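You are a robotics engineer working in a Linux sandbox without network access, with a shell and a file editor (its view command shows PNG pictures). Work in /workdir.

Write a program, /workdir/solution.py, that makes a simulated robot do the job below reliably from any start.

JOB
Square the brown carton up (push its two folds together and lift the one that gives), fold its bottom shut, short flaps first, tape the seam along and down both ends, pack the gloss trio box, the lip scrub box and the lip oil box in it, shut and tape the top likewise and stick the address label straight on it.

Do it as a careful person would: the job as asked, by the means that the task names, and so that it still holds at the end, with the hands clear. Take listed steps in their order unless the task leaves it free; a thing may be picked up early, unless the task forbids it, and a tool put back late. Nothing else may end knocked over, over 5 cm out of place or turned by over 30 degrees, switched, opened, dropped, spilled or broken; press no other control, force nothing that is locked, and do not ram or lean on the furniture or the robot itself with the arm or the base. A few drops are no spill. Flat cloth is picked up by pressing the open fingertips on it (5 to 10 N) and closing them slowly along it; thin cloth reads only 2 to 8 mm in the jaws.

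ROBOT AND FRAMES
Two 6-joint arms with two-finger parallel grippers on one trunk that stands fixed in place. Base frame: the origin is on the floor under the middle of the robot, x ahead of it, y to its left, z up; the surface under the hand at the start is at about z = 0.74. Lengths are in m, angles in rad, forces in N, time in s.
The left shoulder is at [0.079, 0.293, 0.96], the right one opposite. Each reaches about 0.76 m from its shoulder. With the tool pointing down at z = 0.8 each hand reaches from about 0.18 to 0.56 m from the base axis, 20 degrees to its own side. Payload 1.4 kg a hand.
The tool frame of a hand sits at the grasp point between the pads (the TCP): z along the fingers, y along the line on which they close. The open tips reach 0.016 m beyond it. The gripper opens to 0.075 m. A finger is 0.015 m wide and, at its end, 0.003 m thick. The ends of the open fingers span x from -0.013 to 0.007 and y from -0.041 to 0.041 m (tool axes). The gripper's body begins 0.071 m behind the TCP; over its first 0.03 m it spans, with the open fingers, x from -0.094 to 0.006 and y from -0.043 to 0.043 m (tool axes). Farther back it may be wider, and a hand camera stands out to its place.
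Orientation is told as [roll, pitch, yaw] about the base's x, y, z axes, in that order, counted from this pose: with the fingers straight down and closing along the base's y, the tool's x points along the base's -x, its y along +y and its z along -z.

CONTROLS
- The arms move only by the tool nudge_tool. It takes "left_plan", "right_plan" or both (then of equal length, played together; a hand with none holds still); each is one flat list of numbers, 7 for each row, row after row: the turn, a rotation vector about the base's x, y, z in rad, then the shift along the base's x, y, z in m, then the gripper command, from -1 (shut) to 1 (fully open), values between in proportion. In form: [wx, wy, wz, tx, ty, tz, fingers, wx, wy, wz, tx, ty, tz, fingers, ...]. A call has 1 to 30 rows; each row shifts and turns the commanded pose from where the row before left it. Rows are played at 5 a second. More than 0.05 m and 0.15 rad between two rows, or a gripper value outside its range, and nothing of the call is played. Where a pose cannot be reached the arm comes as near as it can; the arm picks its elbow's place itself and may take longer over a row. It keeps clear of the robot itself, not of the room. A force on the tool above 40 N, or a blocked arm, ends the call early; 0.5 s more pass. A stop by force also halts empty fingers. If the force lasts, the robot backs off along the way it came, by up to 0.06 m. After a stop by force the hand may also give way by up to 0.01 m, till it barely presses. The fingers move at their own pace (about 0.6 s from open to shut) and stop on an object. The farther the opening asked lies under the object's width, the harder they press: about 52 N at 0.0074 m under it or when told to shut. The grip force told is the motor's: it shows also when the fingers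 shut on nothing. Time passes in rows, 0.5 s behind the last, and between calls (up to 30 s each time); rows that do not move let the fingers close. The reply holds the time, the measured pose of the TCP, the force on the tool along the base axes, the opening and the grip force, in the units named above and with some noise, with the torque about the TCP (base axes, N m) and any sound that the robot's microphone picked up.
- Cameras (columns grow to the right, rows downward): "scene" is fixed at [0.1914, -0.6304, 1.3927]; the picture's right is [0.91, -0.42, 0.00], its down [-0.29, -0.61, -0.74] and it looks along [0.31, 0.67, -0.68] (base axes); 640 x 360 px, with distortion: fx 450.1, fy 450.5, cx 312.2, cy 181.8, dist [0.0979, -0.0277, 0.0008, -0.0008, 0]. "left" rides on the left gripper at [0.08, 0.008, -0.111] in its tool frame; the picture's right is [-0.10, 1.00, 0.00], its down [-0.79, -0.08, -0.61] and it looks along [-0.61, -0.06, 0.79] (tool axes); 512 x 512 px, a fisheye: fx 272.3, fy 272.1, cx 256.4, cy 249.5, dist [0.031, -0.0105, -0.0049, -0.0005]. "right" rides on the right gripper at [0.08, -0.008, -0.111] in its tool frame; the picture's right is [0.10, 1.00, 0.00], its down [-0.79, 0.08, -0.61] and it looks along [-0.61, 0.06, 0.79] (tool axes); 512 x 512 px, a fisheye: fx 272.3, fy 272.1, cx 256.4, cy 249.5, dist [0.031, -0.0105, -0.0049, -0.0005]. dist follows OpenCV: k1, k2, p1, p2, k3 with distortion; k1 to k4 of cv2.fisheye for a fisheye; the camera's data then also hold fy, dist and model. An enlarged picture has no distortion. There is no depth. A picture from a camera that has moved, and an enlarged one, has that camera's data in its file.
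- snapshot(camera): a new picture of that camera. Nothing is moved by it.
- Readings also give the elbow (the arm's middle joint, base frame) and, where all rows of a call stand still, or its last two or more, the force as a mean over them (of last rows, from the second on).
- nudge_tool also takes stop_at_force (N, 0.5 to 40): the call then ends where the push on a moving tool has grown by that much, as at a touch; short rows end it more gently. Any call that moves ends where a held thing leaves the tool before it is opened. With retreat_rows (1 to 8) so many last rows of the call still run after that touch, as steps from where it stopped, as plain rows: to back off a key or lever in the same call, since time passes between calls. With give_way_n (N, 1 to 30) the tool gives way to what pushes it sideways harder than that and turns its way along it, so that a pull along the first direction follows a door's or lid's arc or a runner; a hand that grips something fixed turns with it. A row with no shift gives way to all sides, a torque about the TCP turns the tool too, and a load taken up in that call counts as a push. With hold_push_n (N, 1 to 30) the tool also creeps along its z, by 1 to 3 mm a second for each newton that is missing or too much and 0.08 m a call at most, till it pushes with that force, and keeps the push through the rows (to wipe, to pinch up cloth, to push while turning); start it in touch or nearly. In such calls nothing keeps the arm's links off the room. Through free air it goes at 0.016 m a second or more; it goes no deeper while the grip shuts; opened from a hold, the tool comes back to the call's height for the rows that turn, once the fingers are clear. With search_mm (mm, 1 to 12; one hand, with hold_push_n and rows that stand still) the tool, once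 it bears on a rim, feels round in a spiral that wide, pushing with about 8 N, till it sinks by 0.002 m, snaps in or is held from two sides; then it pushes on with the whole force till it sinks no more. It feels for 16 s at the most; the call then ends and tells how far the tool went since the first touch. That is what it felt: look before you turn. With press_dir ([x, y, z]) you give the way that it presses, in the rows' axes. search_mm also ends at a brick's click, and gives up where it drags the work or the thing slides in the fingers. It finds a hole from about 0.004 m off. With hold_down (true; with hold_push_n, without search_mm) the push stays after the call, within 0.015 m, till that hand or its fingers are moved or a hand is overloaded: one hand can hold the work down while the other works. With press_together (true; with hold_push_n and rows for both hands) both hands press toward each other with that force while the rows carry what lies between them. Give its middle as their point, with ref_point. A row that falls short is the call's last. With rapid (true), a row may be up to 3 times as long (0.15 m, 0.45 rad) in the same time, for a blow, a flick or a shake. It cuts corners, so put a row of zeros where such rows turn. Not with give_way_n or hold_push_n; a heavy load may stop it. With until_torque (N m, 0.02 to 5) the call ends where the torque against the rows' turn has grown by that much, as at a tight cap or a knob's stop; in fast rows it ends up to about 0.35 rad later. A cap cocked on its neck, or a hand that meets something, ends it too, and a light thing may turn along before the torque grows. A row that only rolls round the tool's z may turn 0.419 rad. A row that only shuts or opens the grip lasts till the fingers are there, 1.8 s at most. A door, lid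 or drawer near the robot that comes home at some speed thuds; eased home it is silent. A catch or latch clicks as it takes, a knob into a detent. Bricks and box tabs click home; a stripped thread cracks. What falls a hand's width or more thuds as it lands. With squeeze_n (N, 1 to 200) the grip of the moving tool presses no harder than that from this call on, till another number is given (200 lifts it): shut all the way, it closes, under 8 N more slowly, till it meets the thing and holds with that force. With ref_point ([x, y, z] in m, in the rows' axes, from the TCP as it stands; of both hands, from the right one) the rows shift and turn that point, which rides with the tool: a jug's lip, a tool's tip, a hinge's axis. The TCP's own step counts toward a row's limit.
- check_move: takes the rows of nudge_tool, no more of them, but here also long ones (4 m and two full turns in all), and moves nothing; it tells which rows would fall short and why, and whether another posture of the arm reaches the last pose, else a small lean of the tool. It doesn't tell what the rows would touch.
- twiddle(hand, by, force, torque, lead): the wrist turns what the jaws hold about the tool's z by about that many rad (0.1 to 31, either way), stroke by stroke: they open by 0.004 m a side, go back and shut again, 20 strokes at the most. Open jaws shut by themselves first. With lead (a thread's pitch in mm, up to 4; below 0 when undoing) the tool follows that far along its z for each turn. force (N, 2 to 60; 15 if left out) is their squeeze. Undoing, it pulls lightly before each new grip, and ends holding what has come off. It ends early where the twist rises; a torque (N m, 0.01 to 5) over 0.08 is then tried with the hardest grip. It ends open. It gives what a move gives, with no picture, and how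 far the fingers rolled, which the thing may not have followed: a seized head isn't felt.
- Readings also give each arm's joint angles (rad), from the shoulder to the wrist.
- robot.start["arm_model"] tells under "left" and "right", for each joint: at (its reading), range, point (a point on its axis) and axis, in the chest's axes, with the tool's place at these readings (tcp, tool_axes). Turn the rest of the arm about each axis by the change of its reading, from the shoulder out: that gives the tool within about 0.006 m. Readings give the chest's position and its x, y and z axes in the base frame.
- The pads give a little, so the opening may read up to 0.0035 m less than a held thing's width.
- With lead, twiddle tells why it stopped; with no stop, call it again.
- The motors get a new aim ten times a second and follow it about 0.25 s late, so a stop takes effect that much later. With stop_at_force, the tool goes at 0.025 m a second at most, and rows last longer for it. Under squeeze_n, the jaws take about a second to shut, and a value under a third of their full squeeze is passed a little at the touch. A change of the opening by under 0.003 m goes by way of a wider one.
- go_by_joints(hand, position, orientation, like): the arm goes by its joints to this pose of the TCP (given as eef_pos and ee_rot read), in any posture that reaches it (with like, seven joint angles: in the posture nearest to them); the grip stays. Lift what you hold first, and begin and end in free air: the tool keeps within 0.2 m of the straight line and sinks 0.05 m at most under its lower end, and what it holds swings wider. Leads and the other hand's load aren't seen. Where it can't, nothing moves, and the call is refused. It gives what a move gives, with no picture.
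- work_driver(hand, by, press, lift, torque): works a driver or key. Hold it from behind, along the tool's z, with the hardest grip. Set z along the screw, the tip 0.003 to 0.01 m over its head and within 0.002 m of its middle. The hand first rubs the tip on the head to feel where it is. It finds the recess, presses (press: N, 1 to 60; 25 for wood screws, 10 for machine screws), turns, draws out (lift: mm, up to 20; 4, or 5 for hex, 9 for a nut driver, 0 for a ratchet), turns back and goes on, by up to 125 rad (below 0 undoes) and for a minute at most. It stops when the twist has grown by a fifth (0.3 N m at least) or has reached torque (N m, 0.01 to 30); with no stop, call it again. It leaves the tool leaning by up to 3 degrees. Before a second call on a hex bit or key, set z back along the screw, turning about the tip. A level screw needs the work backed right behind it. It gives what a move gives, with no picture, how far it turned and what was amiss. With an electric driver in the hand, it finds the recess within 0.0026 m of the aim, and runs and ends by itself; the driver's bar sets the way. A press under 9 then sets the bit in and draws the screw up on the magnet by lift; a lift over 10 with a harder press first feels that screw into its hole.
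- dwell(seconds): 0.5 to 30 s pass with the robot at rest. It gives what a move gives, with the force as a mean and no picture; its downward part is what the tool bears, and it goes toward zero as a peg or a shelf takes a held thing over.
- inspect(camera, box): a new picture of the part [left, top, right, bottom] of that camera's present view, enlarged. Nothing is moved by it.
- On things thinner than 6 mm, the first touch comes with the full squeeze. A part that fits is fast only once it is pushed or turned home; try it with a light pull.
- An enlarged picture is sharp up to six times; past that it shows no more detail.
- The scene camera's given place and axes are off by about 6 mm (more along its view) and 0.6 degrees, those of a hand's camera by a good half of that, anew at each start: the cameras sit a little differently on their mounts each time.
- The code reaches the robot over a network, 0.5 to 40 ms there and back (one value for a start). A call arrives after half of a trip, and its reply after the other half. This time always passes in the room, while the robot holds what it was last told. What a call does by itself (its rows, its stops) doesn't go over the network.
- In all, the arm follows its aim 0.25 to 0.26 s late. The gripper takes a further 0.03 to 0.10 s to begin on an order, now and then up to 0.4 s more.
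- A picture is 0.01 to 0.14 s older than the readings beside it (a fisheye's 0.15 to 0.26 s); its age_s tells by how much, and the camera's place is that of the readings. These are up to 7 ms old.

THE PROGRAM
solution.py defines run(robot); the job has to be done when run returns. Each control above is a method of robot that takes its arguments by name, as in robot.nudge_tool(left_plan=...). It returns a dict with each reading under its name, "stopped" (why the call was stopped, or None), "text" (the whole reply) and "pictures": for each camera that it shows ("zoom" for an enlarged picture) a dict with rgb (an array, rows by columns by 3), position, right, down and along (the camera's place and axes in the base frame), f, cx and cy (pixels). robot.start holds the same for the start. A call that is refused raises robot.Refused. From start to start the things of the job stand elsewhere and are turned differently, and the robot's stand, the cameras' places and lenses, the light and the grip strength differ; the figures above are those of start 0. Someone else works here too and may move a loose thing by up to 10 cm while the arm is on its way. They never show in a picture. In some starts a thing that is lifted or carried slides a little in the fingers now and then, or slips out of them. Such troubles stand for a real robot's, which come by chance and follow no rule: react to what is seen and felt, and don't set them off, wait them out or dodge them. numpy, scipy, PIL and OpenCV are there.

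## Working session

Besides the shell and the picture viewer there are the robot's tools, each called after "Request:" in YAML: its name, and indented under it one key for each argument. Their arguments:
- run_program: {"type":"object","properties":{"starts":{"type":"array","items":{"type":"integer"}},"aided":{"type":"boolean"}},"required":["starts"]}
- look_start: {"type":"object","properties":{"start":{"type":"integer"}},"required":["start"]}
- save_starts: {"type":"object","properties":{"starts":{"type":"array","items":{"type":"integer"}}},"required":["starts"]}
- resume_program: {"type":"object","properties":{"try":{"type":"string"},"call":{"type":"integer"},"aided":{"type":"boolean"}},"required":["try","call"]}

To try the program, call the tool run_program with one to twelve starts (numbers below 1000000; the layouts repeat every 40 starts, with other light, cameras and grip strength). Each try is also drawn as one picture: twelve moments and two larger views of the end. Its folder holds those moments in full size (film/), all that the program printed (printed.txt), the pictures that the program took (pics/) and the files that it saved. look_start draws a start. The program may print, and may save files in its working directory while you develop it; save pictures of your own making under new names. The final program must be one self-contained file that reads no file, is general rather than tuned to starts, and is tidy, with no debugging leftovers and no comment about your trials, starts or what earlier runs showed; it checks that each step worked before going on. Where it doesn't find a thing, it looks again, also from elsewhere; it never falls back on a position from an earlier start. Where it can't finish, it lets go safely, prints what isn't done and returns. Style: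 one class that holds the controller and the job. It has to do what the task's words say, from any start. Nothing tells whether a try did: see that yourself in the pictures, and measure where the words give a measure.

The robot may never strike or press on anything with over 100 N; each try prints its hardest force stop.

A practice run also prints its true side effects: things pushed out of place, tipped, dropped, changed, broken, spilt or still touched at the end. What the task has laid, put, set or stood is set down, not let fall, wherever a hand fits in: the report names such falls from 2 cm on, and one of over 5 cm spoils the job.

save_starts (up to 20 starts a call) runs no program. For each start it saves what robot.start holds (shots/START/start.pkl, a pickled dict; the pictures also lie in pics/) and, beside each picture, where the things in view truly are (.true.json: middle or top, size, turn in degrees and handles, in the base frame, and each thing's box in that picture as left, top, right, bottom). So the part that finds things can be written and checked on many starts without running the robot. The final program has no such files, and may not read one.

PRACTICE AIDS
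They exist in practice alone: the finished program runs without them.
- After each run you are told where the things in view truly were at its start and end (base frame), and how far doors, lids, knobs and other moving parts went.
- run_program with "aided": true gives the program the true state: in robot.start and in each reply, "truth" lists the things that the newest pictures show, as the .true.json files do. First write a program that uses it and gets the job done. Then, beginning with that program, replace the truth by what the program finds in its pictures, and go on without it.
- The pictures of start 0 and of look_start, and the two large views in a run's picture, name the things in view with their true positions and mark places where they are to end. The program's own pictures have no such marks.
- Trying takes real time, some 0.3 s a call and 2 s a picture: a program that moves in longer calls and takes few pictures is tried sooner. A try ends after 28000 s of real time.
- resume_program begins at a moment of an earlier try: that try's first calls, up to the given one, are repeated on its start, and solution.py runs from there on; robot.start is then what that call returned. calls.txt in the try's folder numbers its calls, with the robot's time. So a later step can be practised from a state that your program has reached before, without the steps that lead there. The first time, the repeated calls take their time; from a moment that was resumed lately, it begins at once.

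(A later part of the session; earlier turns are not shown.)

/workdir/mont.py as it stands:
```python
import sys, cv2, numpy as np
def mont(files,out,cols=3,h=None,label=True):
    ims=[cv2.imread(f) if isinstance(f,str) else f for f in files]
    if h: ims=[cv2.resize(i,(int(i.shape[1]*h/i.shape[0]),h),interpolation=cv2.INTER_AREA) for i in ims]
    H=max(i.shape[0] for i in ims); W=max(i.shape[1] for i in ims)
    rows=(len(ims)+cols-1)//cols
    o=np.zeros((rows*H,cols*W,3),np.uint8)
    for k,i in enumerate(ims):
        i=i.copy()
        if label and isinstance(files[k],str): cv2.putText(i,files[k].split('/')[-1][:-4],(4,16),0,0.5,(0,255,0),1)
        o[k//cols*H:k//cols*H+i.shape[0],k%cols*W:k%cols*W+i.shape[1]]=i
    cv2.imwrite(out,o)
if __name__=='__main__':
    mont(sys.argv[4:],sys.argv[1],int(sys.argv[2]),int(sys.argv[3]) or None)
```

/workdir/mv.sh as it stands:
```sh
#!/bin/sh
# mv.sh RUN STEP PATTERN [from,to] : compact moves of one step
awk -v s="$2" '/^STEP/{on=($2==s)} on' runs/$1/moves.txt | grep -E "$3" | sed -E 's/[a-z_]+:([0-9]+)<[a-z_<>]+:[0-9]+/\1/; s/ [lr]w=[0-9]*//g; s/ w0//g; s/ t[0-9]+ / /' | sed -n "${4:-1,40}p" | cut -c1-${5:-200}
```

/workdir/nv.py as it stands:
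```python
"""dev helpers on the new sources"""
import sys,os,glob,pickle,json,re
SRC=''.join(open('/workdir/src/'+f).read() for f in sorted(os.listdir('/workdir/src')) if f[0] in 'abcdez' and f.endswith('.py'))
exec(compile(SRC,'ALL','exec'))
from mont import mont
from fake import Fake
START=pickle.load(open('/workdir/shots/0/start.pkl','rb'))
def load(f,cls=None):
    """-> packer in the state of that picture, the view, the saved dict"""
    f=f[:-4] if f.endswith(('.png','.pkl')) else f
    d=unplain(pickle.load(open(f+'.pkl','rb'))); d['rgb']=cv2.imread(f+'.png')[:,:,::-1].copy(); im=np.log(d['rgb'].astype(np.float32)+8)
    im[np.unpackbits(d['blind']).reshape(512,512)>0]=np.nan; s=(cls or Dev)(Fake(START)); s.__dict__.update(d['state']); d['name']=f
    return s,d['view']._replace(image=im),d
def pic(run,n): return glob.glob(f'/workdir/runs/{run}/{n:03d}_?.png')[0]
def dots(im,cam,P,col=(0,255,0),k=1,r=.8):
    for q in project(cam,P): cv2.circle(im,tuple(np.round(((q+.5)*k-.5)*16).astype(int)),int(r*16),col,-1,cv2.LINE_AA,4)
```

```bash
cd /workdir && sed -n 1951p solution.py; cat tw.py | head -30; awk '/^STEP/{on=($2==6)} on' runs/061_start372/moves.txt | grep "roller aim" | cut -c6-120 | sed -n '1,12p;34,60p'
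```

```text
            along, over = self.roll_on(hold, aim, top, 40, -EZ * np.interp(aim - wall, (.235, .26), (5, 7)), ahead * 1.5)
from nv import *
# tw.py RUN:N ... : rectified unfolded seam (both pictures N-1 and N)
out=[]
for a in sys.argv[1:]:
    run,ns=a.split(':')
    for n in map(int,ns.split(',')):
        row=[]
        for k,m in ((-1,n-1),(1,n)):
            s,v,d=load(pic(run,m)); c,R,_,_=s.carton; cam=s.camera(v)
            along,across=np.meshgrid(np.arange(0,.185,.0007)*k,np.arange(.045,-.045,-.0007))
            if k<0: along=along[:,::-1]
            P=c+np.stack([np.clip(along,-.1135,.1135),across,TOP-np.maximum(np.abs(along)-.1135,0)],-1)@R.T
            px=project(cam,P).astype(np.float32); row.append(cv2.remap(d['rgb'][:,:,::-1].copy(),px[...,0],px[...,1],cv2.INTER_CUBIC))
        im=np.hstack(row); im=np.clip(im*(150/np.median(im[...,2])),0,255).astype(np.uint8); cv2.putText(im,f'{run[9:]}:{n}',(2,12),0,.45,(255,255,255),1); out.append(im)
while len(out)%2: out.append(out[0]*0)
cv2.imwrite('v/m.png',np.vstack([np.hstack(out[i:i+2]) for i in range(0,len(out),2)]))
roller aim -165,-43,72 at -164,-43 side -2 | true gun c -172,5,162 handle -129,5,246 carton -7,-2,0 0,0,0
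roller aim -150,-43,72 at -149,-43 side -1 | true gun c -156,4,162 handle -113,4,246 carton -7,-2,0 0,0,0
roller aim -138,-43,72 at -137,-43 side 0 | true gun c -143,5,162 handle -98,5,246 carton -7,-3,0 0,0,0
roller aim -126,-43,72 at -119,-49 side 3 | true gun c -134,5,158 handle -90,6,242 carton -7,-5,0 0,0,0
roller aim -119,-33,72 at -117,-33 side 2 | true gun c -128,4,174 handle -82,5,257 carton -7,-5,0 0,0,0
roller aim -119,-23,72 at -118,-24 side 1 | true gun c -128,6,183 handle -81,7,266 carton -7,-5,0 0,0,0
roller aim -119,-13,72 at -118,-14 side -1 | true gun c -127,8,193 handle -80,8,276 carton -7,-5,0 0,0,0
roller aim -119,-3,72 at -113,6 side -6 | true gun c -120,11,212 handle -74,8,295 carton -7,-5,0 0,0,0
roller aim -119,10,72 at -113,14 side -4 | true gun c -119,10,219 handle -74,8,303 carton -7,-5,0 0,0,0
roller aim -115,20,72 at -111,16 side 0 | true gun c -120,8,221 handle -75,9,305 carton -7,-5,0 0,0,0
roller aim -102,18,72 at -94,12 side 1 | true gun c -105,9,217 handle -62,10,302 carton -7,-5,0 0,0,0
roller aim -98,12,72 at -91,9 side 2 | true gun c -101,7,216 handle -56,8,300 carton -7,-5,0 0,0,0
roller aim -138,-43,72 at -137,-42 side -2 | true gun c -140,5,162 handle -95,5,246 carton -3,-2,0 0,0,0
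roller aim -126,-43,72 at -122,-47 side 1 | true gun c -132,5,158 handle -86,6,242 carton -3,-4,0 0,0,0
roller aim -122,-33,72 at -119,-34 side 3 | true gun c -129,4,173 handle -82,5,256 carton -3,-4,0 0,0,0
roller aim -122,-23,72 at -119,-29 side 3 | true gun c -127,5,177 handle -81,5,260 carton -3,-4,0 0,0,0
roller aim -122,-13,72 at -119,-10 side 0 | true gun c -127,6,197 handle -80,7,279 carton -3,-4,0 0,0,0
roller aim -122,-3,72 at -90,11 side -21 | true gun c -103,22,216 handle -62,13,301 carton -3,-4,0 0,0,0
roller aim -122,10,72 at -109,10 side -3 | true gun c -115,13,215 handle -72,12,300 carton -3,-5,0 0,0,0
roller aim -118,20,72 at -110,12 side 1 | true gun c -117,10,216 handle -74,10,301 carton -3,-5,0 0,0,0
roller aim -105,18,72 at -99,11 side 4 | true gun c -107,6,216 handle -63,8,300 carton -3,-5,0 0,0,0
roller aim -101,12,72 at -95,9 side 5 | true gun c -102,4,216 handle -57,5,300 carton -3,-5,0 0,0,0
roller aim -93,12,74 at -94,8 side 4 | true gun c -103,5,215 handle -59,6,300 carton -3,-4,0 0,0,0
roller aim -79,12,75 at -83,9 side 2 | true gun c -94,7,215 handle -52,9,301 carton -3,-5,0 0,0,0
roller aim -61,12,77 at -56,8 side 1 | true gun c -76,8,214 handle -38,7,302 carton -3,-5,0 0,0,0
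roller aim -41,12,79 at -37,8 side 1 | true gun c -61,8,214 handle -27,7,302 carton -3,-5,0 0,0,0
roller aim -21,12,80 at -18,8 side 2 | true gun c -44,7,213 handle -11,8,302 carton -3,-5,0 0,0,0
roller aim 4,12,72 at 6,8 side 2 | true gun c 1,7,215 handle 46,7,299 carton -3,-3,0 0,0,0
roller aim 32,12,63 at 34,7 side 1 | true gun c 54,8,214 handle 111,8,289 carton -3,-3,0 0,0,0
roller aim 54,12,54 at 58,6 side 2 | true gun c 100,8,210 handle 169,7,275 carton -3,-3,0 0,0,0
roller aim 74,12,47 at 79,4 side 1 | true gun c 138,7,204 handle 214,6,261 carton -3,-3,0 0,0,0
roller aim 94,12,42 at 98,5 side 2 | true gun c 170,8,198 handle 250,5,249 carton -3,-3,0 0,0,0
roller aim 104,5,40 at 104,5 side 1 | true gun c 182,7,193 handle 267,6,238 carton -3,-3,0 0,0,0
roller aim 110,5,40 at 109,6 side 0 | true gun c 188,8,193 handle 272,7,238 carton -3,-3,0 0,0,0
roller aim -165,-43,72 at -164,-44 side 0 | true gun c -167,6,160 handle -124,6,244 carton -2,-2,0 0,0,-1
roller aim -150,-43,72 at -148,-44 side -2 | true gun c -151,7,160 handle -108,6,244 carton -2,-2,0 0,0,-1
roller aim -138,-43,72 at -137,-41 side 0 | true gun c -139,6,163 handle -95,6,247 carton -2,-2,0 0,0,0
roller aim -126,-43,72 at -124,-47 side 1 | true gun c -132,5,159 handle -87,5,242 carton -2,-3,0 0,0,-1
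roller aim -124,-33,72 at -120,-33 side 2 | true gun c -129,4,174 handle -83,5,257 carton -2,-3,0 0,0,0
```

```bash
cd /workdir && python3 mont.py v/m.png 4 400 runs/061_start368/099_?.png runs/061_start368/100_?.png runs/061_start368/101_?.png runs/061_start368/102_?.png runs/061_start368/10[3-6]_?.png; grep "recognize label" runs/061_start368/log.txt | tail -7
```

```text
  #26 recognize label feeder 0.35 0.55 moved 9 err 0,2 0.0 at 570,133 -80 locate:1213
  #99 recognize label feeder 0.35 0.60 moved 6 err 1,5 1.1 at 571,136 -79 locate:1213
  #100 recognize label 0.18 0.17 moved None err ? at 432,-85 -32 check_label:2098
  #101 recognize label 0.15 0.20 moved None err ? at 432,-85 -32 check_label:2098
  #102 recognize label 0.20 0.07 moved None err ? at 432,-85 -32 check_label:2098
  #105 recognize label feeder 0.33 0.55 moved 9 err 0,6 -0.1 at 574,140 -81 locate:1213
  #106 recognize label 0.66 0.85 moved 7 err ? at 431,-79 -31 check_label:2098
```

View /workdir/v/m.png

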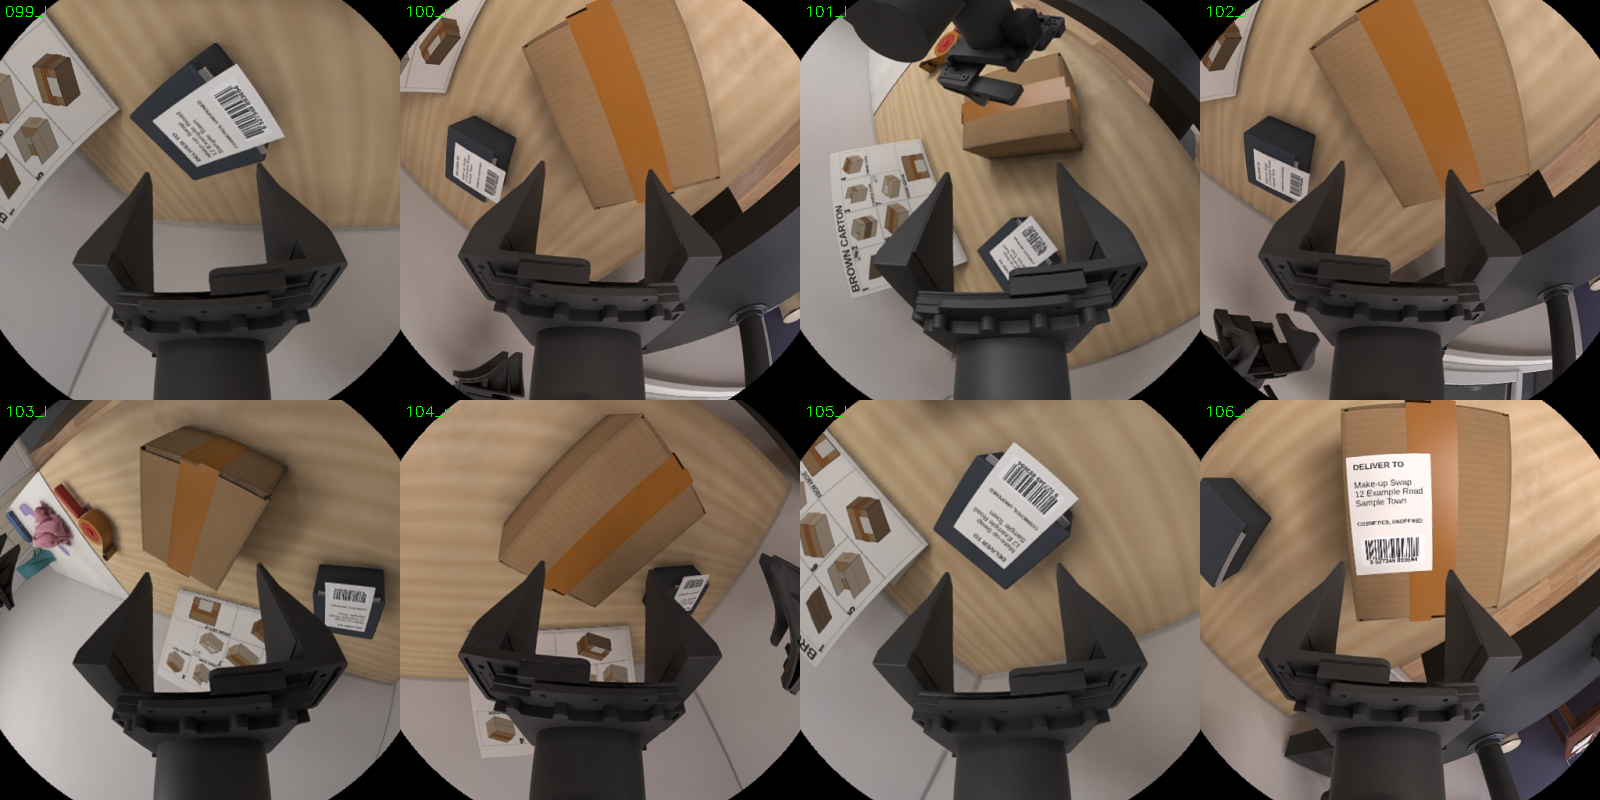

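```bash
cd /workdir && python3 tw.py 061_start372:54,61,68,111 061_start376:54,61,68,116 061_start375:60 061_start371:61,101 061_start362:66; ./mv.sh 061_start368 15 "label" 1,9 150; ./mv.sh 061_start368 15 "label" 32,41 150; grep -A1 "^TROUBLE" runs/061_start372/log.txt | head -3 | cut -c1-200; awk '/^STEP/{on=($2==6)} on' runs/061_start372/moves.txt | grep -B4 -A2 "2126 l" | head -8 | cut -c1-230
```

```text
STEP 15 stick the label on call 691 real 2022
692 1021 r:297,-409,1010 lag-1,-1,0 F4,-3,1 off11/2 w75 q-24,-6,102,69,90,1 rtf=91 btf=90 ftf=90 bw=92 rbf=90 bbf=90 ltf=94 fbf=90 lbf=90
693 1213 l:517,130,888 lag2,0,1 F-5,2,-1 off10/2 w75 q-21,29,91,36,75,-85 bw=92 btf=90 rtf=91 bbf=90 ltf=94 rbf=90 ftf=90
696 2064 l:446,112,824 lag-1,0,-1 F-4,1,2 off12/2 w38 q-38,31,146,-50,47,-116 bw=92 btf=90 bbf=90 rtf=91 rbf=90 ltf=94 ftf=90 lbf=90
697 2065 l:459,113,823 lag1,1,0 F-4,2,3 off13/3 w38 q-37,32,144,-50,49,-116 bw=92 btf=90 bbf=90 rtf=91 rbf=90 ltf=94 ftf=90 lbf=90
698 2067 l:492,118,834 lag-1,2,-4 F-2,-1,-4 off11/1 w19 q-32,33,139,-47,52,-113 bw=92 btf=90 bbf=90 rtf=91 rbf=90 ltf=94 ftf=90 lbf=90
699 2068 l:489,119,828 lag3,2,2 F-1,0,-3 off18/2 q-32,32,139,-45,53,-113 bw=92 btf=90 bbf=90 rtf=91 rbf=90 ltf=94 lbf=90 ftf=90
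700 2069 l:489,120,972 lag0,0,1 F1,1,-3 off14/2 q-33,5,131,-10,52,-113 btf=90 bw=92 rtf=91 ltf=94 bbf=90 ftf=90 rbf=90
701 2070 l:405,-68,980 lag1,0,1 F-2,4,0 off9/2 q-48,10,125,-16,76,-97 btf=90 rtf=91 ftf=90 ltf=94 bw=92 bbf=90 rbf=90 fbf=90
743 2065 l:462,120,823 lag1,3,-1 F-3,2,3 off9/1 w38 q-44,38,128,-35,45,59 bw=92 btf=90 bbf=90 rtf=90 rbf=90 ltf=94 ftf=90 lbf=90
744 2067 l:494,126,832 lag0,2,-2 F-1,0,-4 off14/1 w19 q-40,38,123,-35,48,63 bw=92 btf=90 bbf=90 rtf=90 rbf=90 ltf=94 lbf=90 ftf=90
745 2068 l:494,126,831 lag0,2,-1 F-2,0,0 off15/1 q-40,38,123,-34,48,63 bw=92 btf=90 bbf=90 rtf=90 rbf=90 ltf=94 lbf=90 ftf=90
746 2069 l:492,127,971 lag0,1,2 F1,2,-4 off17/2 q-41,17,116,-5,48,63 btf=90 bw=92 rtf=90 ltf=94 bbf=90 ftf=90 rbf=90
747 2070 l:403,-68,980 lag1,1,1 F-2,6,0 off10/2 q-61,16,116,-12,65,76 btf=90 rtf=90 ftf=90 ltf=94 bw=92 rbf=90 bbf=90 fbf=90
748 2073 l:402,-69,937 lag2,2,0 F-1,0,3 off16/2 q-61,21,120,-22,66,76 btf=90 rtf=90 ftf=90 ltf=94 bw=92 bbf=90 rbf=90 fbf=90
749 2073 l:398,-63,912 lag1,-1,1 F1,0,2 off14/1 q-61,24,124,-28,65,77 btf=90 rtf=90 ftf=90 bw=92 ltf=94 rbf=90 bbf=90 fbf=90
750 2073 l:389,-55,888 lag-1,-2,1 F0,0,2 off15/1 q-62,27,128,-34,64,76 btf=90 rtf=90 ftf=90 bw=92 ltf=94 rbf=90 bbf=90 fbf=90
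751 2073 l:382,-51,861 lag1,-3,2 F1,0,3 off13/1 q-62,31,130,-40,63,76 rtf=90 btf=90 ftf=90 bw=92 rbf=90 bbf=90 ltf=94 fbf=90 lbf=90
752 986 r:437,-95,901 lag1,3,3 F-5,-3,-1 off13/2 q24,26,91,49,63,-87 rtf=90 btf=90 ftf=90 ltf=94 bw=92 rbf=90 bbf=90 fbf=90
TROUBLE T the tape gun is held up ['tape:1985', 'lay_tape:1951', 'roll_on:2297', 'roll_on:1924']
  #59 carton true 430,-187,871 u94,-34,0 skew 2 flaps 93,94,90,90/0,0,2,1 | guess off 3,-2,-1 0,0,0 | fit 0.48/7 err 3,1,-1 0,0,0 -1 -2,-3,10,6 work:2152
--
```

View /workdir/v/m.png

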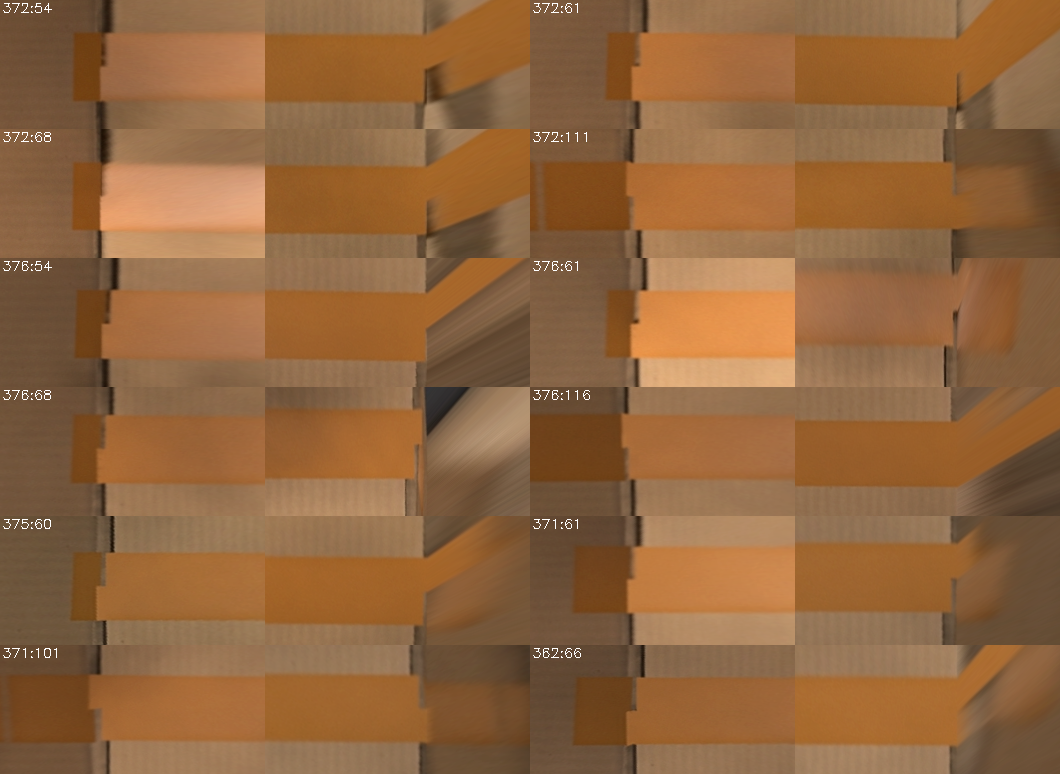

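```bash
cd /workdir && for s in 361 362 364 370 371 374 376; do echo "== $s"; awk '/^STEP/{on=($2==2)} on' runs/061_start$s/moves.txt | grep -E "^[0-9]+ t[0-9]+ squeeze" | sed -E 's/^([0-9]+) t[0-9]+ squeeze:[0-9]+<open_tube:([0-9]+)/\2/; s/ off[0-9/]+//g; s/ w[0-9]+//g; s/ q[-0-9,]+//g; s/ [lr]w=[0-9]*//g; s/ [a-z]{3}=[-0-9]+//g' | head -7 | cut -c1-130; done; diff <(sed -n '/def open_tube/,/def lead_carton/p' src_057/e_job.py) <(sed -n '/def open_tube/,/def lead_carton/p' src/e_job.py) | grep "^<"
```

```text
== 361
1564 l:389,59,749 lag3,-1,-1 F-3,17,10 r:409,-330,756 lag4,-12,-1 F-3,-10,1 bw=178
1565 l:399,-8,777 lag-7,68,-31 F-3,2,1 r:392,-266,823 lag21,-68,-10 F0,0,-3 bw=178
1567 l:405,-9,790 lag-13,70,-45 F5,-3,-2 r:394,-237,857 lag18,-70,0 F-1,-1,-3 bw=178
1564 l:394,69,749 lag5,-1,-1 F-1,16,10 r:403,-319,756 lag4,-12,-2 F-4,-10,3 bw=178
1565 l:394,68,750 lag5,0,-2 F-6,17,4 r:409,-313,816 lag-3,-7,-1 F1,-12,-1 bw=178
1567 l:400,7,778 lag-2,65,-33 F3,-1,-3 r:394,-227,857 lag13,-69,-1 F0,0,-3 bw=178
1564 l:400,65,749 lag5,2,0 F-2,16,8 r:398,-324,755 lag3,-9,-1 F-4,-12,2 bw=178
== 362
1564 l:396,29,753 lag7,1,-1 F-2,16,9 r:392,-361,755 lag1,-9,-1 F-4,-11,3 bw=178
1565 l:397,-37,779 lag6,70,-29 F-4,2,0 r:378,-295,821 lag15,-67,-10 F2,-1,-4 bw=178
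1567 l:406,-40,795 lag-4,74,-46 F5,-5,-2 r:382,-266,856 lag12,-69,-1 F1,-1,-4 bw=178
1564 l:390,31,753 lag5,-2,-1 F0,16,10 r:388,-360,754 lag2,-11,-1 F-3,-11,2 bw=178
1565 l:390,30,754 lag4,-2,-2 F-7,19,3 r:393,-354,814 lag-3,-6,0 F1,-12,-1 bw=178
1567 l:392,30,755 lag3,-2,-3 F5,11,-3 r:404,-341,862 lag-15,9,-5 F1,-18,2 bw=178
1567 l:391,27,754 lag4,0,-2 F-8,24,0 r:400,-343,856 lag-10,10,0 F-3,-18,4 bw=178
== 364
1564 l:431,63,752 lag7,0,-1 F-2,17,9 r:452,-325,752 lag3,-11,0 F-4,-12,1 bw=178
1565 l:431,61,752 lag6,1,-2 F-9,18,3 r:455,-312,817 lag-1,-14,-5 F0,-12,0 bw=156
1567 l:433,61,754 lag4,2,-3 F6,11,-2 r:455,-271,872 lag-3,-29,-17 F0,-10,7 bw=130
1577 l:434,63,752 lag3,1,-3 F4,6,-4 r:455,-269,877 lag-3,-19,-11 F0,-6,3 bw=129
1577 l:436,65,751 lag1,1,-2 F3,3,-2 r:451,-196,910 lag-3,-17,-2 F-6,-5,3 bw=99
1577 l:436,64,749 lag0,3,-1 F0,2,1 r:449,-145,911 lag-2,-18,2 F-7,-5,2 bw=80
== 370
1564 l:370,65,752 lag9,-1,-2 F-1,18,10 r:406,-324,754 lag5,-10,-1 F-2,-12,2 bw=178
1565 l:371,64,752 lag8,0,-1 F-6,18,4 r:412,-318,815 lag-3,-6,-2 F2,-12,-1 bw=178
1567 l:372,65,752 lag8,0,-2 F4,12,-2 r:421,-303,861 lag-14,7,-4 F2,-16,1 bw=178
1567 l:372,61,753 lag8,1,-1 F-9,23,0 r:418,-304,856 lag-11,8,0 F-2,-17,4 bw=178
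1567 l:372,64,753 lag8,1,-3 F3,22,-4 r:421,-299,860 lag-14,3,-4 F6,-22,6 bw=171
1577 l:383,88,766 lag-2,30,-14 F0,0,1 r:400,-195,864 lag-1,-42,2 F0,-1,-3 bw=169
1577 l:382,99,763 lag0,19,-11 F-1,-1,3 r:398,-130,901 lag-3,-32,7 F-5,-5,-2 bw=169
== 371
1564 l:407,44,756 lag4,2,-1 F3,16,7 r:401,-347,754 lag2,-7,-1 F-4,-11,3 bw=178
1565 l:408,43,756 lag3,2,-2 F-8,18,1 r:409,-341,815 lag-6,-2,-3 F-1,-13,0 bw=178
1567 l:409,44,757 lag2,1,-3 F6,12,-4 r:421,-327,862 lag-18,12,-6 F1,-17,2 bw=178
1567 l:410,44,757 lag1,0,-2 F-7,24,-2 r:415,-325,858 lag-11,9,-2 F-4,-17,5 bw=178
1577 l:399,88,755 lag4,-2,-1 F0,9,3 r:406,-258,870 lag-7,-8,-4 F0,-8,3 bw=133
1577 l:399,90,754 lag4,-3,-1 F0,6,3 r:405,-176,912 lag-5,-16,-4 F-4,-5,4 bw=99
1577 l:402,86,753 lag1,3,-1 F0,2,1 r:406,-123,911 lag-6,-19,1 F-5,-5,1 bw=76
== 374
1564 l:391,71,752 lag12,-2,-1 F-1,17,8 r:395,-318,757 lag4,-14,-3 F-4,-11,4 bw=178
1565 l:394,9,776 lag8,62,-26 F-3,3,1 r:387,-257,822 lag13,-67,-10 F-1,1,-3 bw=178
1567 l:399,7,783 lag4,65,-33 F6,-3,-2 r:391,-227,857 lag8,-69,-1 F0,0,-3 bw=178
1564 l:390,66,752 lag2,2,-1 F-1,16,8 r:390,-322,757 lag4,-10,-2 F-5,-11,5 bw=178
1565 l:390,66,753 lag1,1,-1 F-7,18,3 r:398,-317,815 lag-4,-4,-1 F1,-12,-1 bw=178
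1567 l:394,10,780 lag-3,61,-30 F1,0,-3 r:385,-232,856 lag10,-65,0 F-1,-1,-2 bw=178
1564 l:389,69,752 lag6,0,-1 F-2,17,9 r:391,-320,757 lag4,-12,-2 F-2,-11,4 bw=178
== 376
1564 l:443,69,756 lag7,1,-2 F-3,16,8 r:439,-321,759 lag3,-8,-2 F-4,-12,3 bw=178
1565 l:444,69,757 lag7,1,-3 F-8,18,2 r:444,-316,817 lag-2,-2,0 F1,-14,-1 bw=178
1567 l:447,68,759 lag4,3,-5 F7,12,-4 r:451,-275,872 lag-9,-17,-12 F1,-12,5 bw=133
1577 l:450,70,758 lag1,2,-4 F6,5,-2 r:450,-264,884 lag-8,-16,-13 F-3,-7,3 bw=128
1577 l:450,73,755 lag1,0,-2 F3,5,0 r:451,-189,919 lag-7,-17,-6 F-6,-5,4 bw=97
1577 l:450,74,753 lag1,1,-2 F2,3,2 r:451,-137,919 lag-6,-19,-1 F-5,-4,2 bw=78
```

```bash
cd /workdir && for r in 055 056 057 058 059 060 061; do n=0; t=0; for d in runs/${r}_start*; do [ -f $d/log.txt ] || continue; if grep -q "^STEP 2" $d/log.txt; then n=$((n+1)); fi; done; echo "$r n=$n: $(cat runs/${r}_start*/log.txt | grep "^TROUBLE" | grep "square" | sed -E "s/\[.*//; s/stopped in row [0-9]+//" | cut -c11-70 | sort | uniq -c | tr '\n' ';')"; done; grep -A1 "^STOP" runs/061_start370/log.txt runs/061_start371/log.txt | grep -v tape | cut -c1-330 | head -6
```

```text
055 n=12:       2 e carton does not stay square ;      1 e carton is not seen clearly ;      2 e left arm cannot reach a place on its way ;      3 e right arm cannot reach its place ;
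056 n=11:       1 e carton does not stay square ;      1 ither fold gives ;
057 n=12:       2 e right arm cannot reach a place on its way ;      5 ither fold gives ;      1 move was stopped ( (left hand): the arm was blocked; the com;
058 n=6:       1 neither fold gives ;
059 n=6:       3 neither fold gives ;      4 the right arm cannot reach its place ;
060 n=8:       1 a move was stopped ( (right hand): the force on the tool pas;      1 neither fold gives ;
061 n=12:       6 a hand has slipped off its fold ;      2 a move was stopped ( (right hand): the force on the tool pas;
runs/061_start370/log.txt:STOP squeeze:1549<open_tube:1570 293.1 stopped in row 1 (right hand): the force on the tool passed its limit at 40 N (the readings are from after the stop); the commanded pose is now the measured one
runs/061_start370/log.txt-{'left': ['-22,44,107,15,116,-30', '-23,44,105,18,113,-31', '-24,44,104,19,112,-31'], 'right': ['-2,22,108,52,71,-97', '-6,30,112,41,71,-101', '-8,35,112,37,70,-103']} {'left': '-23,43,107,15,118,-31', 'right': '-1,19,107,52,68,-97'}
--
runs/061_start371/log.txt:STOP squeeze:1549<open_tube:1567 337.5 stopped in row 8 (right hand): the force on the tool passed its limit at 40 N (the readings are from after the stop); the commanded pose is now the measured one
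runs/061_start371/log.txt-{'left': ['-28,53,84,35,107,-28', '-24,51,91,26,117,-26'], 'right': ['-5,20,108,54,68,-95', '-3,20,108,53,71,-93']} {'left': '-24,50,90,26,118,-26', 'right': '-4,18,108,52,68,-93'}
--
```

```bash
cd /workdir && for d in src_056 src_057; do sed -n '/def squeeze/,/force = 9/p' $d/e_job.py | sed -n '3,5p;15,40p'; done; for r in 055 056 057 058 059 060; do grep -l "neither fold" runs/${r}_start*/log.txt | while read f; do echo -n "$(dirname $f | cut -c6-) x$(grep -c '^TROUBLE.*neither fold' $f) "; done; done
```

```text
            way = unit(u * .22 + mix(u, EZ, angle) * .16)
            self.move({'left': left(left_lean, 0, 0, push * way - EZ * 3), 'right': right(angle, right_lean, 0, 0, -push * way)},
                      .08, .4)
        self.move({'right': right(start, right_lean, .015, .002)})
        base = base - u * .011
        self.move({'right': right(start, right_lean, -.002, .001, -u * 2)}, .04)
        if flat:
            squeeze(15, 0, 25, 20)
            stretch = squeeze(15, 22, 25, 15)
            if not any(squeeze(push, 22, 25, 15) < stretch - .0007 * (push - 15) - .0025 for push in (22, 26, 30)):
                squeeze(10, 0, 25, 20)
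                squeeze(0, 0, 25, 20)
                raise Trouble('neither fold gives')
        for push, angle, left_lean, right_lean in ((9, 45, 30, 10), (6, 75, 35, 0), (5, 93, 42, 0)):
            if angle >= min(start, 93):
                squeeze(push, angle, left_lean, right_lean)
        force = 9 * mix(u, EZ, 70)
            way = unit(u * .22 + mix(u, EZ, angle) * .16)
            self.move({'left': left(left_lean, 0, 0, push * way - EZ * 3), 'right': right(angle, right_lean, 0, 0, -push * way)},
                      .08, .4)
        self.move({'right': right(start, right_lean, .015, .002)})
        base = base - u * .011
        self.move({'right': right(start, right_lean, -.002, .001, -u * 2)}, .04)
        if flat:
            squeeze(15, 0, 25, 20)
            stretch = squeeze(15, 22, 25, 15)
            for push in (22, 26):
                if (give := stretch - .0007 * (push - 15) - squeeze(push, 22, 25, 15)) > .0025:
                    break
            else:
                squeeze(10, 0, 25, 20)
                squeeze(0, 0, 25, 20)
                raise Trouble('neither fold gives')
            if give > .04:
                raise Trouble('a hand has slipped off its fold')
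        for push, angle, left_lean, right_lean in ((9, 45, 30, 10), (6, 75, 35, 0), (5, 93, 42, 0)):
            if angle >= min(start, 93):
                squeeze(push, angle, left_lean, right_lean)
        force = 9 * mix(u, EZ, 70)
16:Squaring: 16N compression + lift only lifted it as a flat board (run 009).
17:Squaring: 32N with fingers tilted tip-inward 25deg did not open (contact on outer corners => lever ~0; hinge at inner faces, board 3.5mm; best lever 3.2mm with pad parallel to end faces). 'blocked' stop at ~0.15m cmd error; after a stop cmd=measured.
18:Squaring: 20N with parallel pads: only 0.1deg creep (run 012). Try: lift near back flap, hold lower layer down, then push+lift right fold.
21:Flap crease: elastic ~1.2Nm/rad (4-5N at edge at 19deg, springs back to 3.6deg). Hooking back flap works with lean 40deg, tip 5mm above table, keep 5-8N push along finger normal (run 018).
23:SQUARING WORKS (run 019, e7.py): closed fingers, closing dir along u; left leaning out 25deg (undercut), right leaning in 8deg (overhang); 15N, lift right fold 60mm, then 25N -> opens to 25deg (limited by fold height).
056_start170 x1 057_start212 x4 057_start219 x1 058_start260 x1 059_start255 x3 060_start335 x1 
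```

```bash
cd /workdir && awk '$1>=420 && $1<=446' runs/061_start371/moves.txt | sed -E 's/ [a-z]{2,3}=[-0-9]+//g; s/<[a-z_]+:[0-9]+//' | cut -c1-210; sed -n 180,225p src/a_base.py
```

```text
420 t959 see_carton:1287 r:358,-91,996 lag2,0,1 F-3,-4,-3 off11/2 w75 q40,3,99,58,82,-80
423 t969 meet:982 l:400,42,970 lag-1,-2,-1 F-4,3,-2 off11/2 w0 q-38,24,78,55,82,-19
427 t979 meet:982 r:378,-72,980 lag-8,13,-9 F-4,-4,-3 off7/2 w0 q30,20,82,69,86,73
429 t980 settle:775 r:378,-72,980 lag-8,12,-9 F-4,-3,-3 off26/6 w0 q30,20,82,69,86,73
431 t982 settle:775 r:378,-72,980 lag-8,12,-9 F-4,-3,-2 off37/10 w0 q30,20,82,69,86,73
433 t983 settle:775 r:377,-71,980 lag-8,12,-9 F-4,-3,-2 off48/14 w0 q30,20,82,69,86,73
435 t984 settle:775 r:377,-71,980 lag-8,12,-9 F-3,-3,-2 off58/16 w0 q30,20,82,69,86,73
441 t991 spread_long_flaps:1784 l:416,95,915 lag5,-1,1 F2,-9,2 off38/7 w0 q-31,22,94,41,85,-12 r:349,-121,916 lag5,7,1 F5,6,2 off53/16 w0 q23,13,105,56,82,70
443 t997 spread_long_flaps:1787 l:401,42,970 lag-2,-2,-1 F-1,1,-2 off14/2 w0 q-38,24,79,54,82,-19 r:377,-58,980 lag-6,-2,-8 F-2,-1,-2 off46/15 w0 q30,21,81,69,83,78
444 t1001 see_carton:1287 l:344,82,976 lag-2,-3,0 F5,-3,2 off5/2 w74 q-24,7,104,47,111,-43
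    p, _, points, axes = forward(arm, q)
    return np.vstack([np.cross(axes, p - points).T, axes.T])


def arm_balls(arm, q, grip, held=None):
    """Centres and radii of the balls that cover the hand, the arm and what is held."""
    p, R, points, axes = forward(arm, q)
    finger = FINGER_BALLS + vec(0, .01875 * (grip + 1), 0, 0)
    local = np.vstack([finger, finger * vec(1, -1, 1, 1), PALM_BALLS] + ([] if held is None else [held]))
    t = np.linspace(.2, 1, 5)[:, None]
    centres = [p[..., None, :] + local[:, :3] @ np.swapaxes(R, -1, -2), points[..., 4:5, :] - .06 * axes[..., 4:5, :]]
    centres += [points[..., i:i + 1, :] * (1 - t) + points[..., i + 1:i + 2, :] * t for i in (2, 1)]
    return np.concatenate(centres, -2), np.r_[local[:, 3], .04, [.042] * 5, [.05] * 5]


def opening(width):
    """The grip command that opens the jaws this wide."""
    return min(width / .0375 - 1, 1)


def tip(p, R, grip=None, force=None, at=TIP):
    """The waypoint that puts the tool's point `at` at p."""
    return Way(p - R @ at, R, grip, force, at)


def poke(p, R, way, force=None):
    """Shut fingers, with the corner of their tip that leads along `way` at p."""
    return tip(p, R, -1, force, TIP + np.clip(3 * way @ R, -1, 1) * vec(.006, .003, 0))


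def shifted(way, shift):
    return way._replace(p=way.p + shift)


def fan(z, x, spreads=(12, 24), rolls=range(0, 360, 30)):
    """Tool orientations round the direction z, the nearest first."""
    tilts = [0 * EX] + [heading(way) * spread * DEG for spread in spreads for way in range(0, 360, 45)]
    return [frame_zx(z, x) @ turn(tilt) @ yawed(roll) for tilt in tilts for roll in rolls]


def pace(rows, gentle_end):
    """The fractions of a stretch that are done after each row."""
    done = np.cumsum([1] * int(np.ceil(rows - .999)) + [.6, .3, .1] if gentle_end and rows > 1.5
                     else [1] * int(np.ceil(rows - 1e-6)))
    return done / done[-1]
```

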